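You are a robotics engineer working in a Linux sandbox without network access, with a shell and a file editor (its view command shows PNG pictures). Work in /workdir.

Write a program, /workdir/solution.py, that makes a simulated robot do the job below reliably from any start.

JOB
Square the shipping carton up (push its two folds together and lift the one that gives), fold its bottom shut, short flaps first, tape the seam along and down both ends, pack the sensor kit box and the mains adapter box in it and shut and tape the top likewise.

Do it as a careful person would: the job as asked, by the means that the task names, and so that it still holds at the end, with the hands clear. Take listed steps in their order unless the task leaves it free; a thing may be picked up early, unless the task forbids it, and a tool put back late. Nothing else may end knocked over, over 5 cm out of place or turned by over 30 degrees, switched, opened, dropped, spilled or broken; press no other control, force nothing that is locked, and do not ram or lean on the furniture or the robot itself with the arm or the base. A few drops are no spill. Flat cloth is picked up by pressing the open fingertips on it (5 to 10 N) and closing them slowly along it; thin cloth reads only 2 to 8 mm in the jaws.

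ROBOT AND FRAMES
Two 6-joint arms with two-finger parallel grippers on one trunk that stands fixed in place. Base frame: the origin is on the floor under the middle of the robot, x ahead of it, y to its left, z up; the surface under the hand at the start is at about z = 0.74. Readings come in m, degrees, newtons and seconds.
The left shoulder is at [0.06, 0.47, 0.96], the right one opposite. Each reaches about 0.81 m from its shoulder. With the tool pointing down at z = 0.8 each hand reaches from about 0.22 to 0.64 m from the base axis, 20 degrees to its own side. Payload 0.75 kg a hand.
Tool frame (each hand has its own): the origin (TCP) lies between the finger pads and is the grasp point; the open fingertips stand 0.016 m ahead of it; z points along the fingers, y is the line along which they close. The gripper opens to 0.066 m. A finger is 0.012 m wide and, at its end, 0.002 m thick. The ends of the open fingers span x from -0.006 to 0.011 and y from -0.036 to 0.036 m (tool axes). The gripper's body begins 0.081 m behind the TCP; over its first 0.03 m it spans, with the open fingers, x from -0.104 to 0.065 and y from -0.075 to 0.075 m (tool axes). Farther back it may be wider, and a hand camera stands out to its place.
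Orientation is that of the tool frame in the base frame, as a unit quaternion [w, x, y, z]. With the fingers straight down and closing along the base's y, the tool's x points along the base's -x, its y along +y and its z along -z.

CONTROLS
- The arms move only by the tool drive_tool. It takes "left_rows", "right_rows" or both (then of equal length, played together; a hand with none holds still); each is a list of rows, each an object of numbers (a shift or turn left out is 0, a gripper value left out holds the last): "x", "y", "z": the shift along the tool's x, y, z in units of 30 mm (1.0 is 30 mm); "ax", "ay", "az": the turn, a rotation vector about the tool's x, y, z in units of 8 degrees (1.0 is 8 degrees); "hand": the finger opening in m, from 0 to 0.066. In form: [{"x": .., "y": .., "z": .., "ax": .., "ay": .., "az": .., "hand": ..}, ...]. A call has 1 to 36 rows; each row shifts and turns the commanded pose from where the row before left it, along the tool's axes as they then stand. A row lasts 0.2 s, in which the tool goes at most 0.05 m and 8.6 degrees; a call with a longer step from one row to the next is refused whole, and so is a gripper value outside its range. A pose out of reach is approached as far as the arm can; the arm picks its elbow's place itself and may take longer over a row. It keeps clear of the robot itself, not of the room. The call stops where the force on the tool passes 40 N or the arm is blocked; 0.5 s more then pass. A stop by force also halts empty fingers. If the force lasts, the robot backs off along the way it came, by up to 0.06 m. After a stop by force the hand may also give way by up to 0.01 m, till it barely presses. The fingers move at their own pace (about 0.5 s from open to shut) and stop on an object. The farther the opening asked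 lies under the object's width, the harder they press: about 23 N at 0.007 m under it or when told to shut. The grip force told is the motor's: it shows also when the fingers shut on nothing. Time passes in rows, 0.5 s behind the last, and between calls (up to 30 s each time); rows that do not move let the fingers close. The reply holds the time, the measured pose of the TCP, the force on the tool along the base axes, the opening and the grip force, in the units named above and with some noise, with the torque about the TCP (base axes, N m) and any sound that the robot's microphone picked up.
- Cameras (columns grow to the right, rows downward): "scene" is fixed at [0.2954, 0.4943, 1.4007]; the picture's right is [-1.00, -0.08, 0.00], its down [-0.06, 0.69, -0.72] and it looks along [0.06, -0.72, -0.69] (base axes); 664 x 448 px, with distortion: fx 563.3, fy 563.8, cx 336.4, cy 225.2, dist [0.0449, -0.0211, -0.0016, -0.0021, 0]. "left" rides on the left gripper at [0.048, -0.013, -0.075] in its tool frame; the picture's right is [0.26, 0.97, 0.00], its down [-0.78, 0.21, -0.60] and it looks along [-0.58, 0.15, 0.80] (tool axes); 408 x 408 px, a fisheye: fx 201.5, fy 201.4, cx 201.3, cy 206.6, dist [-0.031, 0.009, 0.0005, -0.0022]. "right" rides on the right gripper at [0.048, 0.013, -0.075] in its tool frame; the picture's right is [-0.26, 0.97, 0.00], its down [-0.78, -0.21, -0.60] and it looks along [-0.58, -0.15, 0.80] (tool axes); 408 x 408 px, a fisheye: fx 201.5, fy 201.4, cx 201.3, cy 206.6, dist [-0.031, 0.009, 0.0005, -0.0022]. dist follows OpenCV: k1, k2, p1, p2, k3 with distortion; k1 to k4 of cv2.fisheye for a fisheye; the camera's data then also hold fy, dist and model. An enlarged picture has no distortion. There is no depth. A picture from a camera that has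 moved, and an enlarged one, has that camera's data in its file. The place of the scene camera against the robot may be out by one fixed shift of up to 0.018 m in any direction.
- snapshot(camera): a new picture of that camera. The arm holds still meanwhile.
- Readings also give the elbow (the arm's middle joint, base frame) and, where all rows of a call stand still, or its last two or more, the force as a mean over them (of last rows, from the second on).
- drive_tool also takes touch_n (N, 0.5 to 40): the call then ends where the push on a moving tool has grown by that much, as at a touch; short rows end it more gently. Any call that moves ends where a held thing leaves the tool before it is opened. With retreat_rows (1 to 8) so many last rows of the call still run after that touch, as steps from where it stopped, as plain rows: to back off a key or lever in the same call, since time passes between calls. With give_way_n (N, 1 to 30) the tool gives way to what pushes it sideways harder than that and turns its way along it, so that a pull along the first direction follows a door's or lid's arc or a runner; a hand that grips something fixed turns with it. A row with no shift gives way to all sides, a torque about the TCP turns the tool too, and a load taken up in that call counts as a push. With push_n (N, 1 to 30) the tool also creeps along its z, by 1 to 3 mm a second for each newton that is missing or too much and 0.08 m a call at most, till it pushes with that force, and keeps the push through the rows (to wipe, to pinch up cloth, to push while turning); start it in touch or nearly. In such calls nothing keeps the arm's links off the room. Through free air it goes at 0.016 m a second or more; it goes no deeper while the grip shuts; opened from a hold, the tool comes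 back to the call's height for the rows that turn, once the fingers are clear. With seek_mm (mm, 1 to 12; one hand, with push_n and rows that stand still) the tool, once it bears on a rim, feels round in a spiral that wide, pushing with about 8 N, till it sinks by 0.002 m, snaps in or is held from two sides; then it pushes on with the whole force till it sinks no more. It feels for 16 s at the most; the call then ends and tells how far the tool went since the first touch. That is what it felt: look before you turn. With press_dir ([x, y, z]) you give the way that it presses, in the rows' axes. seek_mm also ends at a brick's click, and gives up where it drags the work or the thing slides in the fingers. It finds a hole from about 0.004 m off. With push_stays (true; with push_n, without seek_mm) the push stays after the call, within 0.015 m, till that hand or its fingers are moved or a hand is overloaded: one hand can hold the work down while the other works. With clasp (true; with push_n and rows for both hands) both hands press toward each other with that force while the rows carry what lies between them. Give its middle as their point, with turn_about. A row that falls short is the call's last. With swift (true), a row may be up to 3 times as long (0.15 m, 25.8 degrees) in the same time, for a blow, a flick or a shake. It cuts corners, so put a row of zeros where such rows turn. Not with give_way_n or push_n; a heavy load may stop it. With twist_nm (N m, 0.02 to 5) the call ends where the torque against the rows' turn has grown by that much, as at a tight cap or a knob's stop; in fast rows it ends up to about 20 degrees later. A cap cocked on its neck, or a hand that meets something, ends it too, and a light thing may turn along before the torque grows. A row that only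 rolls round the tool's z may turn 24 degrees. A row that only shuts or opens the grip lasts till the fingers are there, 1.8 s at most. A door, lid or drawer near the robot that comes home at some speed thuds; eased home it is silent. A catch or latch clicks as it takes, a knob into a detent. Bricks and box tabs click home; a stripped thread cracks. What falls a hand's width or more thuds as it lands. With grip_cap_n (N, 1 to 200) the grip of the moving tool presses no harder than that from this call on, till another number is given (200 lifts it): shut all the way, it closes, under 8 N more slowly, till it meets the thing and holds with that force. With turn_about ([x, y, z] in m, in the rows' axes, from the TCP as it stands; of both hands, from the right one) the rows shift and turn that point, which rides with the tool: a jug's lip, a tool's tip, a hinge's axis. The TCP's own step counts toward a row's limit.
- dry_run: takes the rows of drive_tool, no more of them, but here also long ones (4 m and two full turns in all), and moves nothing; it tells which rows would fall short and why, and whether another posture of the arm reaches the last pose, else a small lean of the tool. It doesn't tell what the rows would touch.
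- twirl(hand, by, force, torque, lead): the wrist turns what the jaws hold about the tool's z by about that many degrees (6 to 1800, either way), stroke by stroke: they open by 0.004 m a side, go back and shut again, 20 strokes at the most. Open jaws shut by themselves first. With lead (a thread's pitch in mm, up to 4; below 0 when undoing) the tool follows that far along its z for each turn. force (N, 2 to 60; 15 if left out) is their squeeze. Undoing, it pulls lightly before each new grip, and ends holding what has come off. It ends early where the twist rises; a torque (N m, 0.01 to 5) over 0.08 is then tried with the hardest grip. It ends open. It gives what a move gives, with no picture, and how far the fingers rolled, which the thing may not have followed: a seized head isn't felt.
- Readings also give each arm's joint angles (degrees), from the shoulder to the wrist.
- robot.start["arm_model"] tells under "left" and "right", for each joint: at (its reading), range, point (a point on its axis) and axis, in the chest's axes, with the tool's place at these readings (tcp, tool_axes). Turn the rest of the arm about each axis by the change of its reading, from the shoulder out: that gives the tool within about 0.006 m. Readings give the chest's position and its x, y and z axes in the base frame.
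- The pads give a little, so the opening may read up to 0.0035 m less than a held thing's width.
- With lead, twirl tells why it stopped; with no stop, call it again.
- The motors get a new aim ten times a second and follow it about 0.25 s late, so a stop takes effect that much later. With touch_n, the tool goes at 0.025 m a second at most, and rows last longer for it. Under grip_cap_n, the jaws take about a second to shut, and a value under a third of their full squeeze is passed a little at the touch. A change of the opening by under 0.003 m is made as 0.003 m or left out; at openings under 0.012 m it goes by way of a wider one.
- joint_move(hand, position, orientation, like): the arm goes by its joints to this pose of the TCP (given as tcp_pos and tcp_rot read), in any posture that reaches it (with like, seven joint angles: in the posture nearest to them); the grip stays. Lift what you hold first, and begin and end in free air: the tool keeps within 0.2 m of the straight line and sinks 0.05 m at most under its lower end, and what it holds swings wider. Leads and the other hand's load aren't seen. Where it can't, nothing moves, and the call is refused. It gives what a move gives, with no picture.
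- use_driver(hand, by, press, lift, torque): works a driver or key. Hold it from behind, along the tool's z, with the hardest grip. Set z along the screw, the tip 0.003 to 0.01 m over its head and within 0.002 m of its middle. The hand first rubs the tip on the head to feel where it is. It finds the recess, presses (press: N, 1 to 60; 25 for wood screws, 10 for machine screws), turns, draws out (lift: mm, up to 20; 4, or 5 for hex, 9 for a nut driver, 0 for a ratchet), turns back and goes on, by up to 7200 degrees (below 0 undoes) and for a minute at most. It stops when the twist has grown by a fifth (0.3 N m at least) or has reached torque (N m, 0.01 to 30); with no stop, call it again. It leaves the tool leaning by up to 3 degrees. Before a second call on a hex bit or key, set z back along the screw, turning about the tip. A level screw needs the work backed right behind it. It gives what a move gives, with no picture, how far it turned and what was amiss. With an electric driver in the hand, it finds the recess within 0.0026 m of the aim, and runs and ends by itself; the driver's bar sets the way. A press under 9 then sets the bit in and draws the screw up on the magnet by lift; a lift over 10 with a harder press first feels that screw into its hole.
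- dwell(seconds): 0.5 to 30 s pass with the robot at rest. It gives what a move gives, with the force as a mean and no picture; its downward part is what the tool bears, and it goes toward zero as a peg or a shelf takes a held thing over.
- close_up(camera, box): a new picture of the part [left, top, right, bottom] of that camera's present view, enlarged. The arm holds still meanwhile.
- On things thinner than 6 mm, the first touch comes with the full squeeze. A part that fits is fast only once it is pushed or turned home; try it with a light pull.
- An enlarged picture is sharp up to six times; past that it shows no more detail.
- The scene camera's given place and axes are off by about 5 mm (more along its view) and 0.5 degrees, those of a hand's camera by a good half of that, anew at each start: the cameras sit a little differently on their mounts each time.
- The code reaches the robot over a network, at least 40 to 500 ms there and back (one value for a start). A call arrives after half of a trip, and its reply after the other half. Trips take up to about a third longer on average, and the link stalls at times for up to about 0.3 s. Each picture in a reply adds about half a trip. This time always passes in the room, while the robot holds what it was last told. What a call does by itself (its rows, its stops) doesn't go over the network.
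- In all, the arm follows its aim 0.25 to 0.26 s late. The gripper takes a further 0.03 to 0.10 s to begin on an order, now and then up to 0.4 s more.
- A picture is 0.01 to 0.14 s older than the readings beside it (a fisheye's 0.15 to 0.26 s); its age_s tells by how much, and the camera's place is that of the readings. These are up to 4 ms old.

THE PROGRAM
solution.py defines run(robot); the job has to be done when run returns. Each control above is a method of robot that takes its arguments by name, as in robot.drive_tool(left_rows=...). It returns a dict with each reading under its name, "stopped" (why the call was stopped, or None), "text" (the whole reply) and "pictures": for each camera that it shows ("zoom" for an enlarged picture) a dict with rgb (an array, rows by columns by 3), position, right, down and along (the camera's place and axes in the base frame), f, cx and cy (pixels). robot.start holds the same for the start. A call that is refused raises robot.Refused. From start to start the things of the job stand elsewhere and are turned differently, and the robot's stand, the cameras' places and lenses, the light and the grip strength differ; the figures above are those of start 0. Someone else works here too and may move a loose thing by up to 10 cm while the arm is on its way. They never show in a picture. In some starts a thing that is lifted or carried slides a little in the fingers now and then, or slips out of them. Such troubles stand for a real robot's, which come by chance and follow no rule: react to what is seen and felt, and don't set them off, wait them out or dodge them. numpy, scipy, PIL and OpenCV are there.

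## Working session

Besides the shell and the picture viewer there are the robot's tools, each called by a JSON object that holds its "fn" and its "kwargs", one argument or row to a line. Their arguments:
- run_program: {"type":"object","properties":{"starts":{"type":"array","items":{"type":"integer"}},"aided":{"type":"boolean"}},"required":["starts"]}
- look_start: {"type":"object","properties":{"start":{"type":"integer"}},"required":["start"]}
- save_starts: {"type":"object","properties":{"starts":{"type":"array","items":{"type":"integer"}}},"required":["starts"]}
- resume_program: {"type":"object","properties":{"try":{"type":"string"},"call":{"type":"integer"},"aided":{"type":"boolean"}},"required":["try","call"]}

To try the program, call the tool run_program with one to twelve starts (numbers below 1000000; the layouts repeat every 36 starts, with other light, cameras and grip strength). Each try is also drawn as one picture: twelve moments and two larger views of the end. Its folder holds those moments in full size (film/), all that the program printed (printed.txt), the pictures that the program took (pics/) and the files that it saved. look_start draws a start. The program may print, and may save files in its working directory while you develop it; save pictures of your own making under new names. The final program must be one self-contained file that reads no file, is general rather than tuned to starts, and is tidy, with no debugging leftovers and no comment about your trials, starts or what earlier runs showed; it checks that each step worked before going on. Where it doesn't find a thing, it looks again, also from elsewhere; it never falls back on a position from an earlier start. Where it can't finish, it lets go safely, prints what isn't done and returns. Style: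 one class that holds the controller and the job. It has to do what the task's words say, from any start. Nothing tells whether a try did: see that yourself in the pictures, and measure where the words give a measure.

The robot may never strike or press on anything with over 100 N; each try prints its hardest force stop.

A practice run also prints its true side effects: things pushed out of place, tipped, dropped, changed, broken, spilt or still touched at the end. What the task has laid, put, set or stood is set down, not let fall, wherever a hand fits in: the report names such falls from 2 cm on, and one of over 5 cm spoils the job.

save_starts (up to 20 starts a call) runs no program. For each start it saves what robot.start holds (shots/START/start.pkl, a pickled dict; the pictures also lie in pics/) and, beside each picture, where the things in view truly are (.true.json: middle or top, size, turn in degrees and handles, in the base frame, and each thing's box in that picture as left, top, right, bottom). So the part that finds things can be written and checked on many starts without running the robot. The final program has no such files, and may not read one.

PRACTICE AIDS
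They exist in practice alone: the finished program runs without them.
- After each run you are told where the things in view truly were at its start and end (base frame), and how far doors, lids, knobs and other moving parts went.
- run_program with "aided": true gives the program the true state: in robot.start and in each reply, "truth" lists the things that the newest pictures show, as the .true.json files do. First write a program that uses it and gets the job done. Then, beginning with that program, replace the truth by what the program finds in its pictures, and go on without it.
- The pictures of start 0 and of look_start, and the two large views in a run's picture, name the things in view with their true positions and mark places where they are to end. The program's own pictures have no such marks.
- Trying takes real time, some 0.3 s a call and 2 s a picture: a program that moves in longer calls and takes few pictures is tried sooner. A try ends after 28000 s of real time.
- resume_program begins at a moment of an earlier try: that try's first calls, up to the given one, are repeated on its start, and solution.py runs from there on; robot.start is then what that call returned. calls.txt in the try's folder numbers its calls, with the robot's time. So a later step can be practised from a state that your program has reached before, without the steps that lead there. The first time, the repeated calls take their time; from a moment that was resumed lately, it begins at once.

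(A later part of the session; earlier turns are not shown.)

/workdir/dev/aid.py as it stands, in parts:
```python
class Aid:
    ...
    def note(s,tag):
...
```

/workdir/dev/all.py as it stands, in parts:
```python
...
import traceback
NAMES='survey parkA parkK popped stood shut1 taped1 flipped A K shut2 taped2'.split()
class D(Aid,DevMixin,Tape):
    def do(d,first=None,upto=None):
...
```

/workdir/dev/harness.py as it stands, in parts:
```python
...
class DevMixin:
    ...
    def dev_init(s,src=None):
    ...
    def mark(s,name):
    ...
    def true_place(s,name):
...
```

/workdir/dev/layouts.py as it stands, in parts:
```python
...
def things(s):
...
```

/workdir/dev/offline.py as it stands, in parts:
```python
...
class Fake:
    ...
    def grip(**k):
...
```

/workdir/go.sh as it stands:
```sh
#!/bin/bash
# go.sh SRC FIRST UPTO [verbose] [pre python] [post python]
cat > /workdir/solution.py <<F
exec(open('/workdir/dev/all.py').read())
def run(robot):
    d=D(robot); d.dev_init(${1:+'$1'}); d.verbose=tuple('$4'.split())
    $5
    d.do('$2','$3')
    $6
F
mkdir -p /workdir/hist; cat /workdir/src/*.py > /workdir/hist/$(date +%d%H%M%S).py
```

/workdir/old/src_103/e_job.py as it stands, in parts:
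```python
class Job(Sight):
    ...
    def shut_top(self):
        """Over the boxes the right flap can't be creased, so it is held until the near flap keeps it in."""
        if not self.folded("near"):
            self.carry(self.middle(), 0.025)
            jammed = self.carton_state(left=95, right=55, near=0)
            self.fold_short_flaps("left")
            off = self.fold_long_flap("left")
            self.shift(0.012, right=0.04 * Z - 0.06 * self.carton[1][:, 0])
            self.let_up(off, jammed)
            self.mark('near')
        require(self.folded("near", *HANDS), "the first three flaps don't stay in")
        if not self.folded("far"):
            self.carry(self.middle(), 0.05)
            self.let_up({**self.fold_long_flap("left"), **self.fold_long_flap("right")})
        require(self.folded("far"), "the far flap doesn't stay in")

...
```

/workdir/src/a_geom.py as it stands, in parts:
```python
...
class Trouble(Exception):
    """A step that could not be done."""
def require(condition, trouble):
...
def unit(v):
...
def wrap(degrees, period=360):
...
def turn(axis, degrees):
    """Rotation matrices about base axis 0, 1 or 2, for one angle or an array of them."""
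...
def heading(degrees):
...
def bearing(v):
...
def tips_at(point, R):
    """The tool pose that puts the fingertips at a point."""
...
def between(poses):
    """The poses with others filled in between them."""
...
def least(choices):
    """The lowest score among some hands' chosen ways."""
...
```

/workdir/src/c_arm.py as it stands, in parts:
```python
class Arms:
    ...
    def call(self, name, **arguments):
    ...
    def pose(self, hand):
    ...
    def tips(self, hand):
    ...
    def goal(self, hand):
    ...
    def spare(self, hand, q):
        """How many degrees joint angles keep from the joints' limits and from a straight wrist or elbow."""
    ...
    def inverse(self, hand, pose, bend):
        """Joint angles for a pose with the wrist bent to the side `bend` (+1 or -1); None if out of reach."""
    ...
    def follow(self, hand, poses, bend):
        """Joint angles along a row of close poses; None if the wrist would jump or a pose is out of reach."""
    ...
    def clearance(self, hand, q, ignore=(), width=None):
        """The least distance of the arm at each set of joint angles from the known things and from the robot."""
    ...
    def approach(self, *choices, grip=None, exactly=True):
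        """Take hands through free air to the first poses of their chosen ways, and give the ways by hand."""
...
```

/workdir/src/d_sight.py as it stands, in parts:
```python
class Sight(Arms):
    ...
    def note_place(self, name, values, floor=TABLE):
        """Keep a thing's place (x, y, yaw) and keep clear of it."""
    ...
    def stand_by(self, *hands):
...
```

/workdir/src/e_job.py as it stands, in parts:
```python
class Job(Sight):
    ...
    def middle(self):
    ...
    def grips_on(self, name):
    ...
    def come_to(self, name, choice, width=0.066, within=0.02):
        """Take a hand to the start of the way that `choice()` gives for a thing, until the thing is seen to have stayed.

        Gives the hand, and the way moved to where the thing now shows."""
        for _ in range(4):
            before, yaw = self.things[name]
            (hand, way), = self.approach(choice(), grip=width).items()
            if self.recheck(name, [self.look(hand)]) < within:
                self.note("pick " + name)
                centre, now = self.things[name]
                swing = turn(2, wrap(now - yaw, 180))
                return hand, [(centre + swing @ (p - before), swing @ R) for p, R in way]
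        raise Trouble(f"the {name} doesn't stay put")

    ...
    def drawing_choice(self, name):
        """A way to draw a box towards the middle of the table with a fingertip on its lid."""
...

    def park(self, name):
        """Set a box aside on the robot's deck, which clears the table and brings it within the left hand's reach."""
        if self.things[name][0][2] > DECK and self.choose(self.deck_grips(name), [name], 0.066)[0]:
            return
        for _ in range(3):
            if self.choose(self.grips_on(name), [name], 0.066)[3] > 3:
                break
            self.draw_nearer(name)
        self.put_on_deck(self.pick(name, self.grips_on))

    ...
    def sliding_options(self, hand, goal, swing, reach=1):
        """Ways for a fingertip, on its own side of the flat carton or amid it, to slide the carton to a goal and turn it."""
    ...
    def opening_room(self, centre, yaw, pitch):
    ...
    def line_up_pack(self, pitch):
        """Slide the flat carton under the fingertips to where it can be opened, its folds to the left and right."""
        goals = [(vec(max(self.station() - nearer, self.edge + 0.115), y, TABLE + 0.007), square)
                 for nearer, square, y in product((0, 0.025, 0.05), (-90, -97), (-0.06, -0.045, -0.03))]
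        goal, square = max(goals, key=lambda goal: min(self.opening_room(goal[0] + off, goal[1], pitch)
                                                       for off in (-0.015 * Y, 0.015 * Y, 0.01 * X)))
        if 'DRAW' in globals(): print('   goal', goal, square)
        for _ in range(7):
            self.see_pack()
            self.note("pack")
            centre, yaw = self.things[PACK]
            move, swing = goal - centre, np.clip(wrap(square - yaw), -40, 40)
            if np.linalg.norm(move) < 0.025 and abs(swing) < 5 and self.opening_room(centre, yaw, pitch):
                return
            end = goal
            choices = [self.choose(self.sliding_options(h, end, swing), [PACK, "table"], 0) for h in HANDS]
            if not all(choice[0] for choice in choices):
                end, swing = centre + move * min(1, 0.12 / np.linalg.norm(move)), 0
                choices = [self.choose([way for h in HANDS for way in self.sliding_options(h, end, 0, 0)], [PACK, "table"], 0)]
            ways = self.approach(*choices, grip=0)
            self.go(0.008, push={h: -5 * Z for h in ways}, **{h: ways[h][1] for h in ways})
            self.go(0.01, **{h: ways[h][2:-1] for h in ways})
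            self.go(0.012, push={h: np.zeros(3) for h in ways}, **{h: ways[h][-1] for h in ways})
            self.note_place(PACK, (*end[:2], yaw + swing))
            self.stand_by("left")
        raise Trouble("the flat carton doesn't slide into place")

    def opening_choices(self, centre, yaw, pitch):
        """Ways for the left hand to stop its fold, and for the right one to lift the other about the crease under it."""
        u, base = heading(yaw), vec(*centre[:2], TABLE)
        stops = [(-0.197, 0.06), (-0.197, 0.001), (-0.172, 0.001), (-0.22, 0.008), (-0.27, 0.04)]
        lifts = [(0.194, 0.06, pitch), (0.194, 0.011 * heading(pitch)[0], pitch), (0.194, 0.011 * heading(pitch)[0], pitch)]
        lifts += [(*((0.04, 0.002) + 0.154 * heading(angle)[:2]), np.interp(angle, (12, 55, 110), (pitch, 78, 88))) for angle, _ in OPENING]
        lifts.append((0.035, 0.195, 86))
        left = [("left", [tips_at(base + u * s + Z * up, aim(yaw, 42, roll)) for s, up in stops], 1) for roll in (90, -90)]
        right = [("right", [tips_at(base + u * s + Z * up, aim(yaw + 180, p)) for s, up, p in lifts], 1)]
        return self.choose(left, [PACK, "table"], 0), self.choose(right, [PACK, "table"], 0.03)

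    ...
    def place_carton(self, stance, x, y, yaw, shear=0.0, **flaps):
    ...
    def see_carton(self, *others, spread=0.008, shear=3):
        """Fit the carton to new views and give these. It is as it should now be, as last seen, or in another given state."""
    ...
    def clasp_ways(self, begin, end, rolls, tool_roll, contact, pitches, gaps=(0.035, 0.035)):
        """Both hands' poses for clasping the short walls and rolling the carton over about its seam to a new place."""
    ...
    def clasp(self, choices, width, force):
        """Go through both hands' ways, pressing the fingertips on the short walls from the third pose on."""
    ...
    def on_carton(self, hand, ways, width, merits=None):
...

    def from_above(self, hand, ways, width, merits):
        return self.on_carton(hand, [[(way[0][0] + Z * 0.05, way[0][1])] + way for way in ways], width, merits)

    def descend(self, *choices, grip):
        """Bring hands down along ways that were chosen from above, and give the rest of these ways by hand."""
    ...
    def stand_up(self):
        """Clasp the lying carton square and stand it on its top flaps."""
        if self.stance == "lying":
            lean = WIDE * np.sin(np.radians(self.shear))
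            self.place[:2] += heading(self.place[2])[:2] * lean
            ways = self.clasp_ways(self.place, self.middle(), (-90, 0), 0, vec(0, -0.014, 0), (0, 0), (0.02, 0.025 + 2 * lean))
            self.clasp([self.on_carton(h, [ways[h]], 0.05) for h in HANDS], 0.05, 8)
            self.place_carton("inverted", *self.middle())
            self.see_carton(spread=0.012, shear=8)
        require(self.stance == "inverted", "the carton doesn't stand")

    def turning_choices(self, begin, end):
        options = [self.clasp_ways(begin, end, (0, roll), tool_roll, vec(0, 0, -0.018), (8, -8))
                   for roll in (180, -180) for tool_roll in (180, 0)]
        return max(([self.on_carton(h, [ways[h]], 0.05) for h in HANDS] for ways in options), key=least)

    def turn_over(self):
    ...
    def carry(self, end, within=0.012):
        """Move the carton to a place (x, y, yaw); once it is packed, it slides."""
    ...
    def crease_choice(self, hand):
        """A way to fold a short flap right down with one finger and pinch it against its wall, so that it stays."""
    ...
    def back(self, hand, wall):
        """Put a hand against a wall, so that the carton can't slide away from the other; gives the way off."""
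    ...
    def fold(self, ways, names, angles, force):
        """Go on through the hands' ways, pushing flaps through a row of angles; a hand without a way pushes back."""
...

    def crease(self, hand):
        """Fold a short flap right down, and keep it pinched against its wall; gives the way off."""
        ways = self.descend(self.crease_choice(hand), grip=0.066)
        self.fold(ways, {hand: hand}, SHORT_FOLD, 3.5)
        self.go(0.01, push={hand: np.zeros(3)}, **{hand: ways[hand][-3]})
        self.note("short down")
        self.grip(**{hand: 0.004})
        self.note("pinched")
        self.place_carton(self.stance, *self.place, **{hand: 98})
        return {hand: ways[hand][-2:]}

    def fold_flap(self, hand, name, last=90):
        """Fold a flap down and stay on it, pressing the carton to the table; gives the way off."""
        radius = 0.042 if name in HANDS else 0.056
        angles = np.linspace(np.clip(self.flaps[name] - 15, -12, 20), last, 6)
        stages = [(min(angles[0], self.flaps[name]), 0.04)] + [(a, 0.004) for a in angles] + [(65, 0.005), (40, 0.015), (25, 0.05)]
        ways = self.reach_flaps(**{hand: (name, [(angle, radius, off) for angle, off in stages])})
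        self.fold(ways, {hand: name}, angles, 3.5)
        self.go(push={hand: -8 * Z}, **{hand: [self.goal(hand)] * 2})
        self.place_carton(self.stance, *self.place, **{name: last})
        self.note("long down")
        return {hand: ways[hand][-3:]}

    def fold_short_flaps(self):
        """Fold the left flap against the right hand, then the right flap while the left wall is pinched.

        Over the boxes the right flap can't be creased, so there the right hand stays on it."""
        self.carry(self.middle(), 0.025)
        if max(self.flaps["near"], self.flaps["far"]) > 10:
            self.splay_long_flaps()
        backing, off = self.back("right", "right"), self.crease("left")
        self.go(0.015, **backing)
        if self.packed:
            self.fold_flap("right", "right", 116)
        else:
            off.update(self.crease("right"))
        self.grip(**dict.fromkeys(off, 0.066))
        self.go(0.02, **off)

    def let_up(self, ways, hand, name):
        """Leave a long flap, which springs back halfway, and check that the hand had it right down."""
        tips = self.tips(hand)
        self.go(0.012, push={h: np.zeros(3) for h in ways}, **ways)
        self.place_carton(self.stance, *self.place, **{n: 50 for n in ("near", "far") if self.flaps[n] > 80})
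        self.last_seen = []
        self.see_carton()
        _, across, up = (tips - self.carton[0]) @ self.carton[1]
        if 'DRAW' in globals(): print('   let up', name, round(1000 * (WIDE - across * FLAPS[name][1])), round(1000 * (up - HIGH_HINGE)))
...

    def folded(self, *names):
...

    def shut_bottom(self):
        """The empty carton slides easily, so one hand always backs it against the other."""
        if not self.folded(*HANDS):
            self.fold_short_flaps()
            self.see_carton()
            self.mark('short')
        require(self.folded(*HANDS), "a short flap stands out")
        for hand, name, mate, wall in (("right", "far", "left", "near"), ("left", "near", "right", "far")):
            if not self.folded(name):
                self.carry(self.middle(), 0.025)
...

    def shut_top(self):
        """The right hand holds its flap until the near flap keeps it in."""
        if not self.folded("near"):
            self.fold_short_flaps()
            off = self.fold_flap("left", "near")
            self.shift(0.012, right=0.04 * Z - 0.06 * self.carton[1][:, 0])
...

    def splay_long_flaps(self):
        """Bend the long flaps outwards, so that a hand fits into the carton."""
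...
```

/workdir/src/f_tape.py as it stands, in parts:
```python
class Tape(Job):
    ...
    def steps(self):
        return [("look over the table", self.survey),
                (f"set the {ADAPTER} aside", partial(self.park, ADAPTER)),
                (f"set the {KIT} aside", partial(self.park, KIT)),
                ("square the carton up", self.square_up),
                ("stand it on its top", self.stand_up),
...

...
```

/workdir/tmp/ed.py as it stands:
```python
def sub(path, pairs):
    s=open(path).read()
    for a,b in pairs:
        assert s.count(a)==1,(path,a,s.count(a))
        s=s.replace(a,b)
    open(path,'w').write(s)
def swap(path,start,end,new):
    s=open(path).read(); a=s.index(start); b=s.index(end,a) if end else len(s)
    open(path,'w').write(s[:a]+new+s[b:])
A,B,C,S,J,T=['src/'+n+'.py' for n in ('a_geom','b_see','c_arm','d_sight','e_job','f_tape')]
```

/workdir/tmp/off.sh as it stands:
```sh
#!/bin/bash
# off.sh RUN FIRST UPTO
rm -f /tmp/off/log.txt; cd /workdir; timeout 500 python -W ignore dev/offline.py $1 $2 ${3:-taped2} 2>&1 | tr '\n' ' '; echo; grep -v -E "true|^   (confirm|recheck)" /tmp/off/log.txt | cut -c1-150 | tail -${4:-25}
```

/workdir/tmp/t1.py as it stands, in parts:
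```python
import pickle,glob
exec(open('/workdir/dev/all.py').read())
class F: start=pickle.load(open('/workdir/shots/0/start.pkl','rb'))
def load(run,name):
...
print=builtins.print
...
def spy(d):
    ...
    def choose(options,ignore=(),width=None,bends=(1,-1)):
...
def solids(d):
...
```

```bash
cd /workdir && cat > tmp/t2.py <<'E'
exec(open('tmp/t1.py').read())
cases={28:((0.365,-0.045,-90),[(0.4251,-0.0372,-90),(0.4054,-0.0329,-77),(0.3962,-0.0526,-77)]),19:((0.365,-0.045,-90),[(0.4228,-0.0453,-90),(0.4042,-0.0393,-77)]),
13:((0.365,-0.045,-97),[(0.3106,-0.039,-81),(0.3449,-0.0522,-105)]),8:((0.39,-0.06,-90),[(0.3021,-0.1331,-87),(0.3336,-0.1003,-102),(0.348,-0.0945,-105)]),
10:((0.37,-0.045,-90),[(0.478,-0.1045,-83)]),15:((0.39,-0.06,-90),[(0.4824,-0.1759,-55)]),27:((0.42,-0.06,-90),[(0.464,-0.023,-94)]),11:((0.39,-0.06,-90),[(0.4253,-0.1905,-67)]),4:((0.39,-0.06,-90),[(0.4726,-0.1655,-53),(0.4031,-0.0746,-82)]),
24:((0.34,-0.045,-97),[(0.4569,-0.0821,9),(0.3604,-0.0562,-11),(0.3642,-0.06,-34),(0.3508,-0.0536,-66),(0.3583,-0.0589,-87)])}
for s,(g,ps) in cases.items():
    d=load(f'106_start{s}','parkK'); print(s,'edge',round(d.edge,3),'gun',d.things[GUN][0].round(3),round(d.things[GUN][1]))
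    for p in ps:
        d.note_place(PACK,p); goal=vec(g[0],g[1],TABLE+0.007); swing=np.clip(wrap(g[2]-p[2]),-40,40)
        out=[]
        for h in HANDS:
            c=d.choose(d.sliding_options(h,goal,swing),[PACK,'table'],0)
            if not c[0]: out.append('none'); continue
            P,R=c[1][1]; tip=P+TIP*R[:,2]; loc=(tip-d.things[PACK][0])@turn(2,p[2])
            out.append(f"{h[0]} pitch {np.degrees(np.arcsin(-R[2,2])):.0f} yaw {bearing(R[:,2]):.0f} at {(loc[:2]*1000).round()} tip {tip[:2].round(3)} mv {((c[1][-2][0]-P)[:2]*1000).round()} b{c[2]}")
        print('   ',p,*out,sep=' | ')
E
python -W ignore tmp/t2.py; ls runs/106_start8 runs/106_start8/film
```

```text
28 edge 0.25 gun [ 0.4   -0.385  0.769] 8
    | (0.4251, -0.0372, -90) | l pitch 75 yaw -51 at [-140.    0.] tip [0.425 0.103] mv [-60.  -8.] b1 | r pitch 75 yaw 43 at [140.  -0.] tip [ 0.425 -0.177] mv [-60.  -8.] b1
    | (0.4054, -0.0329, -77) | l pitch 75 yaw -52 at [-140.   16.] tip [0.389 0.107] mv [ -8. -12.] b1 | r pitch 75 yaw 42 at [140. -16.] tip [ 0.421 -0.173] mv [-72. -12.] b1
    | (0.3962, -0.0526, -77) | l pitch 75 yaw -52 at [-140.   16.] tip [0.38  0.087] mv [1. 8.] b1 | r pitch 75 yaw 42 at [140. -16.] tip [ 0.412 -0.193] mv [-63.   8.] b1
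19 edge 0.245 gun [ 0.395 -0.391  0.769] 8
    | (0.4228, -0.0453, -90) | l pitch 75 yaw -51 at [-140.    0.] tip [0.423 0.095] mv [-58.   0.] b1 | r pitch 75 yaw 43 at [140.  -0.] tip [ 0.423 -0.185] mv [-58.   0.] b1
    | (0.4042, -0.0393, -77) | l pitch 75 yaw -52 at [-140.   16.] tip [0.388 0.101] mv [-7. -6.] b1 | r pitch 75 yaw 42 at [140. -16.] tip [ 0.42  -0.179] mv [-71.  -6.] b1
13 edge 0.2 gun [ 0.323 -0.433  0.769] 16
    | (0.3106, -0.039, -81) | l pitch 75 yaw -53 at [-140.    2.] tip [0.291 0.1  ] mv [93. -6.] b1 | r pitch 75 yaw 41 at [140.  -2.] tip [ 0.33  -0.178] mv [15. -6.] b1
    | (0.3449, -0.0522, -105) | l pitch 75 yaw -50 at [-140.  -27.] tip [0.355 0.09 ] mv [0. 7.] b1 | r pitch 42 yaw 44 at [140.  27.] tip [ 0.335 -0.194] mv [40.  7.] b-1
8 edge 0.2 gun [ 0.357 -0.475  0.769] 10
    | (0.3021, -0.1331, -87) | l pitch 75 yaw -50 at [-140.    4.] tip [0.298 0.007] mv [95. 73.] b1 | r pitch 42 yaw 39 at [140.  -4.] tip [ 0.306 -0.273] mv [81. 73.] b-1
    | (0.3336, -0.1003, -102) | l pitch 75 yaw -49 at [-140.  -15.] tip [0.348 0.04 ] mv [27. 40.] b1 | r pitch 42 yaw 41 at [140.  15.] tip [ 0.319 -0.24 ] mv [86. 40.] b-1
    | (0.348, -0.0945, -105) | l pitch 75 yaw -48 at [-140.  -18.] tip [0.366 0.045] mv [ 5. 35.] b1 | r pitch 42 yaw 41 at [140.  18.] tip [ 0.33  -0.234] mv [79. 34.] b-1
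10 edge 0.255 gun [ 0.414 -0.382  0.769] 9
    | (0.478, -0.1045, -83) | l pitch 75 yaw -51 at [-140.    9.] tip [0.469 0.035] mv [-91.  60.] b1 | r pitch 75 yaw 42 at [140.  -9.] tip [ 0.487 -0.244] mv [-125.   60.] b1
15 edge 0.25 gun [ 0.361 -0.521  0.769] 16
    | (0.4824, -0.1759, -55) | l pitch 75 yaw -54 at [-140.   44.] tip [ 0.438 -0.036] mv [ -4. 116.] b1 | r pitch 75 yaw 36 at [140. -44.] tip [ 0.527 -0.316] mv [-181.  116.] b1
27 edge 0.305 gun [ 0.453 -0.408  0.769] -10
    | (0.464, -0.023, -94) | l pitch 75 yaw -47 at [-140.   -5.] tip [0.469 0.117] mv [-54. -37.] b1 | r pitch 75 yaw 37 at [140.   5.] tip [ 0.459 -0.163] mv [-34. -37.] b1
11 edge 0.19 gun [ 0.354 -0.467  0.769] -17
    | (0.4253, -0.1905, -67) | l pitch 75 yaw -52 at [-140.   28.] tip [ 0.397 -0.051] mv [ 22. 130.] b1 | r pitch 50 yaw 37 at [140. -28.] tip [ 0.454 -0.33 ] mv [-92. 130.] b-1
4 edge 0.255 gun [ 0.426 -0.54   0.769] 17
    | (0.4726, -0.1655, -53) | l pitch 75 yaw -54 at [-140.   47.] tip [ 0.426 -0.026] mv [ 11. 106.] b1 | r pitch 75 yaw 36 at [140. -47.] tip [ 0.519 -0.305] mv [-176.  106.] b1
    | (0.4031, -0.0746, -82) | l pitch 75 yaw -51 at [-140.   10.] tip [0.393 0.065] mv [ 6. 15.] b1 | r pitch 75 yaw 38 at [140. -10.] tip [ 0.413 -0.215] mv [-33.  15.] b1
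24 edge 0.195 gun [ 0.35  -0.374  0.769] 15
    | (0.4569, -0.0821, 9) | l pitch 75 yaw -60 at [-17.  85.] tip [ 0.427 -0.001] mv [-58.  37.] b1 | r pitch 75 yaw 48 at [ 17. -85.] tip [ 0.487 -0.163] mv [-176.   37.] b1
    | (0.3604, -0.0562, -11) | l pitch 75 yaw -60 at [-51.  85.] tip [0.326 0.037] mv [47. 11.] b1 | r pitch 75 yaw 47 at [ 51. -85.] tip [ 0.394 -0.149] mv [-88.  11.] b1
    | (0.3642, -0.06, -34) | l pitch 75 yaw -59 at [-117.   85.] tip [0.315 0.076] mv [75. 15.] b1 | r pitch 75 yaw 50 at [ 47. -85.] tip [ 0.356 -0.157] mv [-84.  43.] b1
    | (0.3508, -0.0536, -66) | l pitch 75 yaw -57 at [-140.   21.] tip [0.313 0.083] mv [65.  9.] b1 | r pitch 42 yaw 42 at [140. -21.] tip [ 0.389 -0.19 ] mv [-86.   9.] b-1
    | (0.3583, -0.0589, -87) | l pitch 75 yaw -55 at [-140.   -5.] tip [0.346 0.081] mv [ 6. 14.] b1 | r pitch 42 yaw 44 at [140.   5.] tip [ 0.371 -0.198] mv [-43.  14.] b-1
runs/106_start8:
calls.txt
film
film.png
log.txt
marks.pkl
pics
printed.txt
solution.py
views.pkl

runs/106_start8/film:
00_0s.png
01_22s.png
02_38s.png
03_63s.png
04_78s.png
05_95s.png
06_107s.png
07_130s.png
08_147s.png
09_179s.png
10_202s.png
11_238s.png
```

```bash
cd /workdir && cat tmp/mont.py; cat runs/106_start8/printed.txt | head; ls runs/106_start28/film; sed -n 60,112p runs/106_start8/calls.txt | cut -c1-160
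```

```text
import cv2, numpy as np, sys
def mont(files, cols, scale=1.0, out='tmp/m.png', labels=None):
    ims=[]
    for i,f in enumerate(files):
        im=cv2.imread(f) if isinstance(f,str) else f.copy()
        im=cv2.resize(im,None,fx=scale,fy=scale,interpolation=cv2.INTER_AREA if scale<1 else cv2.INTER_CUBIC)
        if labels: cv2.putText(im,str(labels[i]),(5,20),0,0.6,(0,255,255),2)
        ims.append(im)
    h=max(i.shape[0] for i in ims); w=max(i.shape[1] for i in ims)
    rows=(len(ims)+cols-1)//cols
    M=np.zeros((rows*h,cols*w,3),np.uint8)
    for k,im in enumerate(ims):
        M[k//cols*h:k//cols*h+im.shape[0],k%cols*w:k%cols*w+im.shape[1]]=im
    cv2.imwrite(out,M)
00_0s.png
01_27s.png
02_51s.png
03_77s.png
04_99s.png
05_124s.png
06_151s.png
07_194s.png
08_230s.png
09_290s.png
10_341s.png
11_417s.png
60 115.4 s drive_tool
61 115.8 s snapshot
62 119.6 s drive_tool
63 123.4 s drive_tool
64 124.6 s drive_tool
65 125.8 s drive_tool
66 127.0 s drive_tool
67 128.2 s drive_tool
68 130.2 s drive_tool
69 133.8 s drive_tool
70 135.6 s drive_tool
71 138.6 s drive_tool
72 142.4 s drive_tool
73 142.7 s snapshot
74 147.4 s drive_tool
75 151.5 s drive_tool
76 152.7 s drive_tool
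77 153.9 s drive_tool
78 155.2 s drive_tool
79 157.2 s drive_tool
80 160.2 s drive_tool
81 162.0 s drive_tool
82 165.0 s drive_tool
83 169.0 s drive_tool
84 169.3 s snapshot
85 173.4 s drive_tool
86 176.6 s drive_tool
87 177.8 s drive_tool
88 179.0 s drive_tool
89 180.2 s drive_tool
90 182.3 s drive_tool
91 185.2 s drive_tool
92 187.1 s drive_tool
93 190.1 s drive_tool
94 193.3 s drive_tool
95 193.6 s snapshot
96 197.0 s drive_tool
97 197.3 s snapshot
98 199.1 s drive_tool
99 199.4 s snapshot
100 201.9 s drive_tool
101 202.2 s snapshot
102 204.0 s drive_tool
103 204.3 s snapshot
104 206.8 s drive_tool
105 207.1 s snapshot
106 208.9 s drive_tool
107 209.2 s snapshot
108 210.6 s drive_tool
109 210.8 s snapshot
110 212.6 s drive_tool
111 212.9 s snapshot
112 217.7 s drive_tool
```

View /workdir/runs/106_start8/film.png

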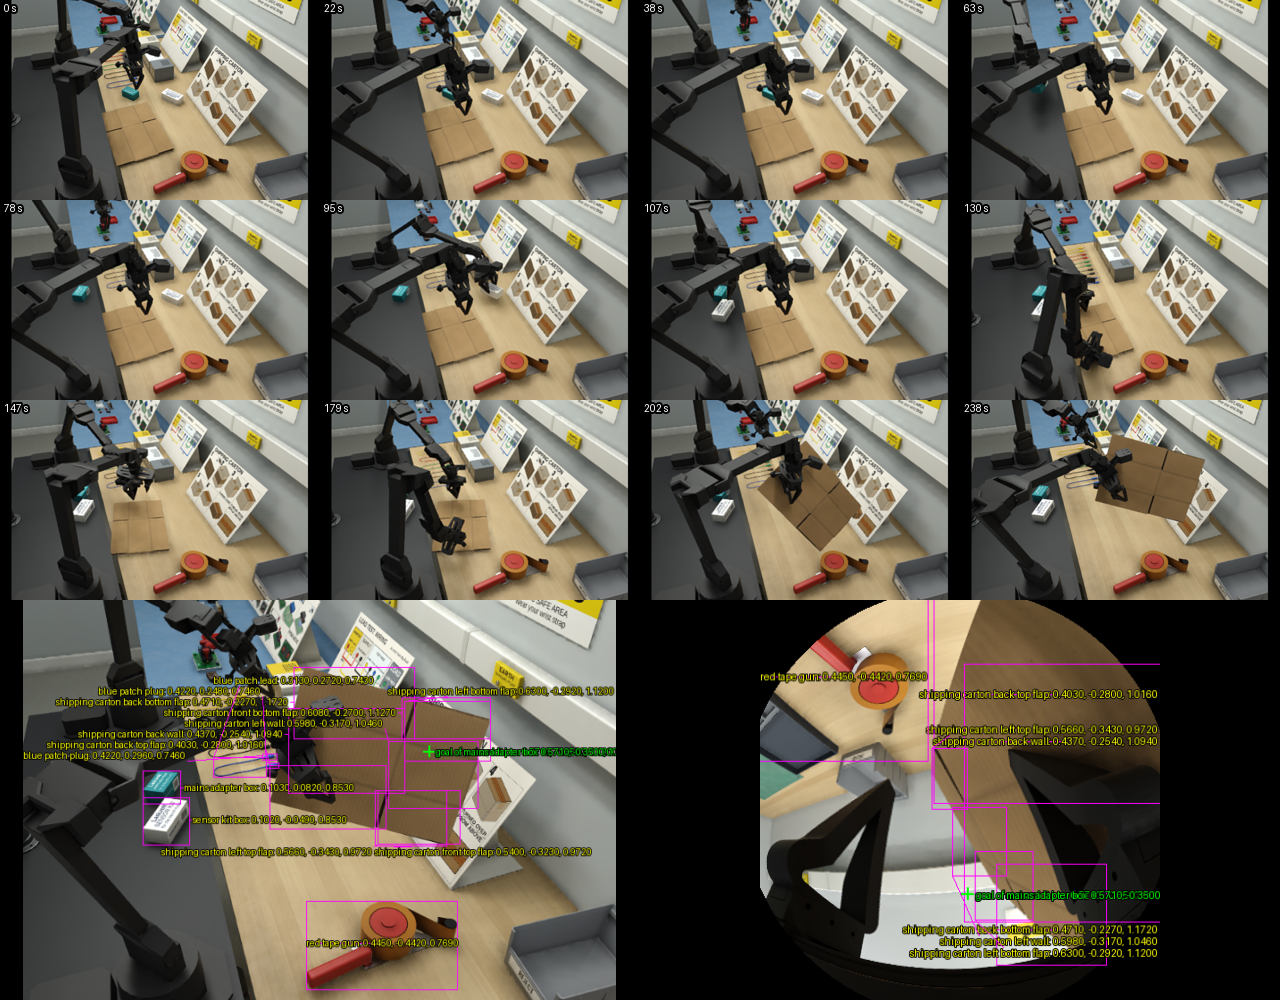

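```bash
cd /workdir && cat > tmp/t3.py <<'E'
exec(open('tmp/t1.py').read())
def diag(d,h,way,width):
    best=None
    for bend in (1,-1):
        ps=between(way); p=d.follow(h,ps,bend)
        if p is None:
            bad=[k for k,w in enumerate(way) if d.inverse(h,w,bend) is None]
            r=(-99,f'ik{bad[:1]}{bad[-1:]}')
        else:
            g={n:1000*d.clearance(h,p,['mate','table']+[x for x in d.solids if x!=n],width).min() for n in d.solids if n!=PACK}
            n=min(g,key=g.get); r=min((g[n],n[:6]),(d.spare(h,p)+2,'sp'))
        if best is None or r[0]>best[0] or (r[0]==-99==best[0] and len(r[1])<len(best[1])): best=r
    return best
for s in (28,13,24):
    d=load(f'106_start{s}','parkK'); print(s,'edge',round(d.edge,3),'gun',d.things[GUN][0].round(3),round(d.things[GUN][1]))
    cap=[]; old=d.choose; d.choose=lambda o,*a:cap.append(o) or (None,None,None,0)
    for y in (-0.08,-0.06,-0.04,-0.02,0):
        row=[]
        for x in (0.34,0.365,0.39,0.415,0.44):
            cap.clear(); d.opening_choices(vec(x,y,0.747),-90,58)
            l=max(diag(d,'left',o[1],0) for o in cap[0]); r=diag(d,'right',cap[1][0][1],0.03)
            row.append(f'{max(l[0],-9):3.0f} {l[1]:9s}{max(r[0],-9):3.0f} {r[1]:10s}')
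        print(y,*row,sep='|')
E
python -W ignore tmp/t3.py
```

```text
28 edge 0.25 gun [ 0.4   -0.385  0.769] 8
-0.08| 11 deck       3 handle    | 11 deck       2 handle    | 11 deck       1 handle    | 11 deck      -3 tape g    | 11 deck      -9 tape g    
-0.06| 11 deck      17 handle    | 11 deck      14 handle    | 11 deck      11 handle    | 11 deck      -5 tape g    | 11 deck      -9 tape g    
-0.04| 11 deck      16 sp        | 11 deck      13 sp        | 11 deck      10 sp        | 11 deck       4 sp        | 11 deck      -9 ik[12][12]
-0.02| 11 deck      12 sp        | 11 deck       9 sp        | 11 deck       3 sp        | 11 deck      -9 ik[12][12]| 11 deck      -9 ik[11][13]
0| 11 deck       7 sp        | 11 deck      -9 ik[9][15] | 11 deck      -9 ik[12][12]| 11 deck      -9 ik[11][13]| 11 deck      -9 ik[11][13]
13 edge 0.2 gun [ 0.323 -0.433  0.769] 16
-0.08| 11 deck       0 tape g    | 11 deck      -6 tape g    | 11 deck      -9 tape g    | 11 deck      -9 tape g    |  3 clutte    -9 tape g    
-0.06| 11 deck      18 tape g    | 11 deck       3 tape g    | 11 deck      -9 tape g    | 11 deck      -9 tape g    |  3 clutte    -9 tape g    
-0.04| 11 deck      16 sp        | 11 deck       1 tape g    | 11 deck      -8 tape g    | 11 deck      -9 tape g    |  3 clutte    -9 ik[8][15] 
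-0.02| 11 deck      12 sp        | 11 deck       9 sp        | 11 deck       3 sp        | 11 deck      -9 ik[8][15] |  3 clutte    -9 ik[8][15] 
0| 11 deck       7 sp        | 11 deck      -9 ik[8][15] | 11 deck      -9 ik[8][15] | 11 deck      -9 ik[8][15] |  3 clutte    -9 ik[8][15] 
24 edge 0.195 gun [ 0.35  -0.374  0.769] 15
-0.08| 11 deck       0 handle    | 11 deck      -6 tape g    | 11 deck      -9 tape g    | 11 deck      -9 tape g    | -2 clutte    -9 tape g    
-0.06| 11 deck       5 handle    | 11 deck      -9 tape g    | 11 deck      -9 tape g    | 11 deck      -9 tape g    | -2 clutte    -9 tape g    
-0.04| 11 deck       8 tape g    | 11 deck      -9 tape g    | 11 deck      -9 tape g    | 11 deck      -9 tape g    | -2 clutte    -9 ik[9][15] 
-0.02| 11 deck      12 sp        | 11 deck       2 tape g    | 11 deck      -4 tape g    | 11 deck      -9 ik[9][15] | -2 clutte    -9 ik[9][15] 
0| 11 deck       7 sp        | 11 deck      -9 ik[9][15] | 11 deck      -9 ik[9][15] | 11 deck      -9 ik[9][15] | -2 clutte    -9 ik[9][15] 
```

```bash
cd /workdir && cat > tmp/t3.py <<'E'
exec(open('tmp/t1.py').read())
def diag(d,h,way,width,ign):
    best=None
    for bend in (1,-1):
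        ps=between(way); p=d.follow(h,ps,bend)
        if p is None:
            bad=[k for k,w in enumerate(way) if d.inverse(h,w,bend) is None]
            r=(-99,f'ik{bad[:1]}{bad[-1:]}')
        else:
            g={n:1000*d.clearance(h,p,['mate']+[x for x in d.solids if x!=n],width).min() for n in d.solids if n not in ign}
            n=min(g,key=g.get); r=min((g[n],n[:6]),(d.spare(h,p)+2,'sp'))
        if best is None or r[0]>best[0] or (r[0]==-99==best[0] and len(r[1])<len(best[1])): best=r
    return best
for s in (15,24):
    d=load(f'106_start{s}','popped'); print(s,'edge',round(d.edge,3),'gun',d.things[GUN][0].round(3),round(d.things[GUN][1]),d.place,d.shear)
    for yaw in (90,80):
      for y in (-0.06,-0.04,-0.02,0):
        row=[]
        for x in (0.32,0.34,0.365,0.39,0.415):
            lean=WIDE*np.sin(np.radians(18)); pl=vec(x,y,yaw); pl[:2]+=heading(yaw)[:2]*lean
            ways=d.clasp_ways(pl,d.middle(),(-90,0),0,vec(0,-0.014,0),(0,0),(0.02,0.025+2*lean))
            l,r=(diag(d,h,ways[h],0.05,['carton']) for h in HANDS)
            row.append(f'{max(l[0],-9):3.0f} {l[1]:9s}{max(r[0],-9):3.0f} {r[1]:10s}')
        print(yaw,y,*row,sep='|')
E
python -W ignore tmp/t3.py
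```

```text
15 edge 0.25 gun [ 0.361 -0.521  0.769] 16 [ 0.3999 -0.0453 89.3709] 17.76644667632354
90|-0.06| 15 deck      14 sp        | 15 deck      15 sp        | 15 deck      15 sp        | 16 deck       2 tape g    | 15 deck      -4 tape g    
90|-0.04| 15 deck      15 sp        | 15 deck      15 sp        | 15 deck      15 deck      | 15 deck       2 tape g    | 15 deck      -3 tape g    
90|-0.02| 16 deck      15 sp        | 15 deck      15 deck      | 15 deck      15 deck      | 15 deck      11 tape g    | 15 deck       5 tape g    
90|0| 15 deck      15 deck      | 15 deck      15 deck      | 15 deck      15 deck      | 15 deck      15 deck      | 15 deck      15 deck      
80|-0.06| 15 deck      -4 deck      | 15 deck      12 sp        | 15 deck      14 sp        | 15 deck      15 sp        | 14 sp        15 deck      
80|-0.04| 15 deck      -4 deck      | 15 deck      12 sp        | 15 deck      14 sp        | 16 deck      15 deck      | 15 sp        15 deck      
80|-0.02| 15 deck      -4 deck      | 15 deck      12 sp        | 15 deck      14 sp        | 15 deck      15 deck      | 15 sp        15 deck      
80|0| 15 deck      -4 deck      | 15 deck      13 sp        | 15 deck      15 sp        | 15 deck      15 deck      | 15 deck      15 deck      
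24 edge 0.195 gun [ 0.35  -0.374  0.769] 15 [ 0.3483 -0.0463 86.6776] 20.907083446105624
90|-0.06| 15 deck       5 handle    | 15 deck       5 tape g    | 15 deck       1 tape g    | 16 deck      -9 tape g    | 15 deck      -9 tape g    
90|-0.04| 15 deck       5 handle    | 15 deck       5 handle    | 15 deck       1 tape g    | 15 deck      -9 tape g    | 15 deck      -9 tape g    
90|-0.02| 15 sp         5 handle    | 15 deck       4 tape g    | 15 deck       1 tape g    | 15 deck      -9 tape g    | 15 deck      -9 tape g    
90|0| 14 sp         5 handle    | 15 sp         5 handle    | 15 deck       4 tape g    | 15 deck      -8 tape g    | 15 deck      -9 tape g    
80|-0.06| 15 deck      -4 deck      | 15 deck       6 handle    | 15 deck       6 handle    | 13 clutte     2 tape g    | -9 clutte     1 tape g    
80|-0.04| 15 deck      -4 deck      | 15 deck       6 handle    | 15 deck       5 handle    |  6 clutte     2 tape g    | -9 clutte    -0 tape g    
80|-0.02| 15 deck      -4 deck      | 15 deck       6 handle    | 15 deck       5 handle    |  4 clutte     3 tape g    | -9 clutte     1 tape g    
80|0| 15 sp        -4 deck      | 15 sp         7 handle    | 15 sp         6 handle    |  4 clutte     5 tape g    | -9 clutte     2 tape g    
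```

```bash
cd /workdir && cp -r src old/src_106 && cat > tmp/e.py <<'E'
from ed import *
swap(J,'    def crease(self, hand):','    def fold_flap(self','''    def crease(self, *hands):
        """Fold short flaps right down, and keep them pinched against their walls; gives the ways off."""
        ways = {}
        for h in hands:
            ways.update(self.descend(self.crease_choice(h), grip=0.066))
        self.fold(ways, {h: h for h in hands}, SHORT_FOLD, 3.5)
        self.go(0.01, push={h: np.zeros(3) for h in hands}, **{h: ways[h][-3] for h in hands})
        self.note("short down")
        down = [h for h in hands if self.pose(h)[0][2] - self.goal(h)[0][2] < 0.015]
        if down:
            self.grip(**dict.fromkeys(down, 0.004))
        self.note("pinched")
        self.place_carton(self.stance, *self.place, **{h: 98 if h in down else 30 for h in hands})
        self.last_seen = []
        off = {h: ways[h][-2:] for h in hands}
        if len(down) < len(hands):
            self.unpinch(off)
            raise Trouble("a short flap didn't go down")
        return off

    def unpinch(self, ways):
        self.grip(**dict.fromkeys(ways, 0.066))
        self.go(0.02, **ways)

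''')
swap(J,'    def fold_short_flaps(self):','    def let_up(self','''    def crease_backed(self, hand):
        """Crease one short flap while the other hand backs the other end; gives the way off."""
        mate = HANDS[hand == "left"]
        backing, off = self.back(mate, mate), self.crease(hand)
        self.go(0.015, push={mate: np.zeros(3)}, **backing)
        return off

''')
swap(J,'    def shut_bottom(self):','        for hand, name, mate, wall in','''    def shut_bottom(self):
        """The empty carton slides easily, so one hand always works against the other."""
        if standing := [h for h in HANDS if not self.folded(h)]:
            self.carry(self.middle(), 0.025)
            self.unpinch(self.crease(*HANDS) if len(standing) == 2 else self.crease_backed(*standing))
            self.see_carton()
            self.mark('short')
        require(self.folded(*HANDS), "a short flap stands out")
''')
sub(J,[('''        """The right hand holds its flap until the near flap keeps it in."""
        if not self.folded("near"):
            self.fold_short_flaps()
''','''        """Over the boxes the right flap can't be creased, so it is held until the near flap keeps it in."""
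        if not self.folded("near"):
            self.carry(self.middle(), 0.025)
            if max(self.flaps["near"], self.flaps["far"]) > 10:
                self.splay_long_flaps()
            off = self.crease_backed("left")
            self.fold_flap("right", "right", 116)
            self.unpinch(off)
'''),
('''            (hand, way), = self.approach(choice(), grip=width).items()
''','''            chosen = choice()
            self.stand_by(*(h for h in HANDS if chosen[0] not in (h, None)))
            (hand, way), = self.approach(chosen, grip=width).items()
'''),
('''            ways = self.clasp_ways(self.place, self.middle(), (-90, 0), 0, vec(0, -0.014, 0), (0, 0), (0.02, 0.025 + 2 * lean))
            self.clasp([self.on_carton(h, [ways[h]], 0.05) for h in HANDS], 0.05, 8)
''','''            options = [self.clasp_ways(self.place, self.middle(), (-90, 0), 0, -Y * up, (pitch, 0), (0.02, 0.025 + 2 * lean))
                       for pitch, up in product((0, 8, -8), (0.014, 0.028))]
            self.clasp(self.best_clasp(options), 0.05, 8)
'''),
('''        options = [self.clasp_ways(begin, end, (0, roll), tool_roll, vec(0, 0, -0.018), (8, -8))
                   for roll in (180, -180) for tool_roll in (180, 0)]
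        return max(([self.on_carton(h, [ways[h]], 0.05) for h in HANDS] for ways in options), key=least)
''','''        return self.best_clasp([self.clasp_ways(begin, end, (0, roll), tool_roll, -0.018 * Z, (8, -8))
                                for roll, tool_roll in product((180, -180), (180, 0))])
'''),
('''    def from_above(self, hand''','''    def best_clasp(self, options):
        return max(([self.on_carton(h, [ways[h]], 0.05) for h in HANDS] for ways in options), key=lambda pair: min(least(pair), 8))

    def from_above(self, hand'''),
('''        lifts = [(0.194, 0.06, pitch), (0.194, 0.011 * heading(pitch)[0], pitch), (0.194, 0.011 * heading(pitch)[0], pitch)]
        lifts += [(*((0.04, 0.002) + 0.154 * heading(angle)[:2]), np.interp(angle, (12, 55, 110), (pitch, 78, 88))) for angle, _ in OPENING]
        lifts.append((0.035, 0.195, 86))
''','''        heel = (0.194, 0.011 * heading(pitch)[0], 0)
        lifts = [(0.194, 0.06, 0), heel, heel, *((*((0.04, 0.002) + 0.154 * heading(a)[:2]), a) for a, _ in OPENING), (0.035, 0.195, 100)]
'''),
('''        right = [("right", [tips_at(base + u * s + Z * up, aim(yaw + 180, p)) for s, up, p in lifts], 1)]
''','''        right = [("right", [tips_at(base + u * s + Z * up, aim(yaw + 180, np.interp(angle, (12, 55, 110), (pitch, *later))))
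                            for s, up, angle in lifts], merit) for later, merit in (((78, 88), 1), ((74, 78), 0.6))]
'''),
('''            if np.linalg.norm(move) < 0.025 and abs(swing) < 5 and self.opening_room(centre, yaw, pitch):
''','''            if np.linalg.norm(move) < 0.03 and abs(swing) < 9 and self.opening_room(centre, yaw, pitch) > 1:
'''),
('''    def park(self, name):''','''    def clear_table(self):
        """Set both boxes aside, the easier one first."""
        for name in sorted(BOXES, key=lambda name: -max(self.choose(self.grips_on(name), [name], 0.066)[3], self.drawing_choice(name)[3] / 10)):
            self.park(name)
            self.mark('parkA')

    def park(self, name):'''),
])
sub(T,[('''                (f"set the {ADAPTER} aside", partial(self.park, ADAPTER)),
                (f"set the {KIT} aside", partial(self.park, KIT)),
''','''                ("set the two boxes aside", self.clear_table),
''')])
sub('dev/all.py',[("survey parkA parkK","survey parkK")])
E
PYTHONPATH=tmp python tmp/e.py; cat > tmp/t3.py <<'E'
exec(open('tmp/t1.py').read())
d=load('106_start16','survey'); solids(d); print(d.things,d.edge)
for n in BOXES: print(n,d.choose(d.grips_on(n),[n],0.066)[::3],d.drawing_choice(n)[::3])
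del d.solids[KIT]; spy(d)
n=ADAPTER; print(n,d.choose(d.grips_on(n),[n],0.066)[::3],d.drawing_choice(n)[::3])
E
python -W ignore tmp/t3.py
```

```text
    deck [-0.43 -0.8 ] [0.17 0.8 ]
    flat carton [ 0.155 -0.244] [0.515 0.006]
    tape gun [ 0.385 -0.447] [ 0.557 -0.32 ]
    handle [ 0.247 -0.434] [ 0.387 -0.404]
    sensor kit box [0.478 0.044] [0.588 0.098]
    mains adapter box [0.513 0.144] [0.595 0.194]
    clutter 7 [ 0.255 -0.815] [ 0.685 -0.755]
    clutter 24 [ 0.175 -0.78 ] [ 0.605 -0.67 ]
    clutter 49 [ 0.61  -0.695] [ 1.04  -0.545]
    clutter 169 [ 0.625 -0.275] [1.055 0.055]
    clutter 206 [0.495 0.21 ] [0.925 0.24 ]
    clutter 223 [0.465 0.215] [0.895 0.325]
    clutter 235 [0.485 0.3  ] [0.915 0.385]
    clutter 248 [0.505 0.36 ] [0.935 0.45 ]
    clutter 291 [0.515 0.425] [0.945 0.665]
    back [ 0.67 -0.8 ] [0.97 0.8 ]
{'flat carton': (array([ 0.3353, -0.119 ,  0.747 ]), np.float64(-108.33625763142868)), 'tape gun': (array([ 0.3167, -0.4192,  0.769 ]), np.float64(6.507968125970393)), 'sensor kit box': (array([0.5328, 0.0711, 0.76  ]), np.float64(166.473786775784)), 'mains adapter box': (array([0.5544, 0.1688, 0.76  ]), np.float64(81.54291923429417))} 0.16999999999999993
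mains adapter box (None, 0) (None, 0)
sensor kit box ('left', np.float64(25.91905875991262)) ('left', np.float64(10.054780533432485))
  reachable 16 of 32
    (-26, 'left', 0, 1, np.float64(7.4), {'clutter 206': -20, 'clutter 223': -26})
    (-26, 'left', 9, 1, np.float64(7.4), {'clutter 206': -20, 'clutter 223': -26})
    (-27, 'left', 1, 1, np.float64(7.4), {'clutter 206': -27, 'clutter 223': -22})
    (-27, 'left', 8, 1, np.float64(7.4), {'clutter 206': -27, 'clutter 223': -22})
mains adapter box (None, 0) ('left', np.float64(10.041164003425143))
```

```bash
cd /workdir && cat > dev/exp1.py <<'E'
def drags(d,hand,cases):
    for pitch,roll,width,force in cases:
        try:
            d.call('snapshot',camera='scene'); t=d.true_place(PACK); d.note_place(PACK,t)
            point=d.things[PACK][0]+heading(t[2])*0.03+Z*0.001
            yaw=bearing(point-d.shoulder[hand]); R=aim(yaw,pitch,roll)
            if width and roll: point=point+R[:,1]*np.sign(R[2,1])*width/2
            d.approach(d.choose([(hand,[tips_at(point+Z*0.045,R),tips_at(point,R)],1)],[PACK,'table'],width),grip=width)
            d.go(0.008,push={hand:-force*Z},**{hand:tips_at(point,R)})
            out=[f"dz {1000*(d.pose(hand)[0]-d.goal(hand)[0])[2]:.0f}"]
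            for k,(a,m) in enumerate(((0,-0.02),(0,0.02),(0,0),(90,0.03),(90,0))):
                before,tip=t,d.tips(hand)
                d.go(0.01,**{hand:tips_at(point+heading(yaw+a)*m,R)})
                d.call('snapshot',camera='scene'); t=d.true_place(PACK)
                loc=(tip-vec(*before[:2],0))@turn(2,before[2]); moved=(vec(*t[:2],0)+turn(2,t[2])@loc-tip)[:2]; f=(d.tips(hand)-tip)[:2]
                out.append(f"{1000*moved@unit(f):.0f}/{1000*np.linalg.norm(f):.0f}")
            print(hand,pitch,roll,width,force,*out)
            d.go(0.012,push={hand:np.zeros(3)},**{hand:tips_at(point+Z*0.045,R)})
        except Trouble as e: print(hand,pitch,roll,width,'--',e)
    d.stand_by(hand)
ATT=[(89,0,0),(75,0,0),(60,0,0),(45,0,0),(85,90,0),(75,90,0),(62,90,0),(50,90,0),(42,90,0),(35,90,0),(75,0,0.03),(55,0,0.03)]
E
cat > solution.py <<'E'
exec(open('/workdir/dev/all.py').read())
exec(open('/workdir/dev/exp1.py').read())
ATTEMPTS=3
def run(robot):
    d=D(robot); d.dev_init(); d.verbose=tuple('fold short pinched long held'.split())
    s=int(os.getcwd().rpartition('start')[2]) if 'start' in os.getcwd() else -1
    print('cwd',os.getcwd())
    if s in (19,28):
        d.do('','parkK'); d.stand_by(*HANDS)
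        drags(d,'right',[(*a,5) for a in ATT]); drags(d,'left' if s==19 else 'right',[(*a,5 if s==19 else 2.5) for a in ATT])
    else: d.do('','')
E
cat /workdir/src/*.py > /workdir/hist/$(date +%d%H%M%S).py; cp solution.py tmp/sol_batch.py; ./go.sh "" "" "" "" ; tmp/off.sh 106_start4 parkK taped2 8;  tmp/off.sh 106_start24 lined taped2 8; cp tmp/sol_batch.py solution.py; cat runs/106_start4/solution.py; ls -la runs/106_start4
```

```text
mark parkA 103 mark parkA 103 mark parkK 103 mark lined 130 mark popped 181 mark stood 222 mark short 248 mark shut1 314 mark carried 338 mark mid 409 mark laid 426 mark taped1 477 mark flipped 544 mark A 608 mark K 651 mark near 717 mark shut2 753 mark carried 781 mark mid 853 mark laid 870 mark taped2 921 
restored 106_start4 parkK 103.2 103.2 0.0
   goal [ 0.39  -0.06   0.747] -90
   let up far 59 -4
   let up near 58 -3
   station [  0.39   -0.155 127.   ] 8
   let up near 58 2
   let up far 60 -4
   station [  0.39   -0.155 127.   ] 8

restored 106_start24 lined 260.3 260.3 0.0
Traceback (most recent call last):
  File "<string>", line 12, in do
ValueError: 'lined' is not in list

exec(open('/workdir/dev/all.py').read())
def run(robot):
    d=D(robot); d.dev_init(); d.verbose=tuple('long pinched held steer roll fold'.split())
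    globals()['ATTEMPTS']=2
    d.do('','')
    
total 17536
drwxr-xr-x   4 agent agent     4096 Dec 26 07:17 .
drwxr-xr-x 145 agent agent     4096 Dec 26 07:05 ..
-rw-r--r--   1 agent agent     5717 Jan  1  1970 calls.txt
drwxr-xr-x   2 agent agent     4096 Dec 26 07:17 film
-rw-r--r--   1 agent agent  1598856 Jan  1  1970 film.png
-rw-r--r--   1 agent agent     4199 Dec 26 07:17 log.txt
-rw-r--r--   1 agent agent    90198 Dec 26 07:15 marks.pkl
drwxr-xr-x   2 agent agent     4096 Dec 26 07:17 pics
-rw-r--r--   1 agent agent        0 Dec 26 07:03 printed.txt
-rw-r--r--   1 agent agent      197 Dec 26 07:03 solution.py
-rw-r--r--   1 agent agent 16221528 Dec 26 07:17 views.pkl
```

```bash
cd /workdir && cat >> dev/exp1.py <<'E'
def which(robot,cands):
    for s in cands:
        st=pickle.load(open(f'/workdir/shots/{s}/start.pkl','rb'))
        if all(np.abs(vec(*st[h+'_joint angles'])-robot.start[h+'_joint angles']).max()<0.8 for h in HANDS) and np.abs(st['pictures']['scene']['position']-robot.start['pictures']['scene']['position']).max()<1e-3: return s
E
sed -i "s/^    s=int(os.getcwd.*/    s=which(robot,(19,28))/; /print('cwd'/d" solution.py; ls shots | tr '\n' ' '; python - <<'E'
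import pickle
for s in (19,28,4):
    st=pickle.load(open(f'/workdir/shots/{s}/start.pkl','rb')); print(st['left_joint angles'],st['right_joint angles'],st['pictures']['scene']['position'])
E
cat solution.py
```

```text
0 1 10 11 12 13 14 15 16 17 18 19 2 20 21 22 23 24 25 26 27 28 29 3 30 31 32 33 34 35 4 5 6 7 8 9 [10.2, 2.2, 0.0, 93.2, 0.0, 85.7, 10.1] [62.9, 30.6, 0.0, 54.8, 0.1, 96.1, 62.5] [ 0.2069 -0.848   1.6571]
[28.2, -0.2, 0.0, 97.7, 0.0, 83.7, 28.0] [54.5, 28.4, 0.0, 59.3, 0.1, 93.5, 53.9] [0.0629 0.4469 1.5413]
[53.4, 24.6, 0.0, 59.2, 0.0, 97.5, 53.2] [41.8, 13.3, 0.0, 89.0, 0.0, 79.1, 41.5] [0.0253 0.272  1.5818]
exec(open('/workdir/dev/all.py').read())
exec(open('/workdir/dev/exp1.py').read())
ATTEMPTS=3
def run(robot):
    d=D(robot); d.dev_init(); d.verbose=tuple('fold short pinched long held'.split())
    s=which(robot,(19,28))
    if s in (19,28):
        d.do('','parkK'); d.stand_by(*HANDS)
        drags(d,'right',[(*a,5) for a in ATT]); drags(d,'left' if s==19 else 'right',[(*a,5 if s==19 else 2.5) for a in ATT])
    else: d.do('','')
```

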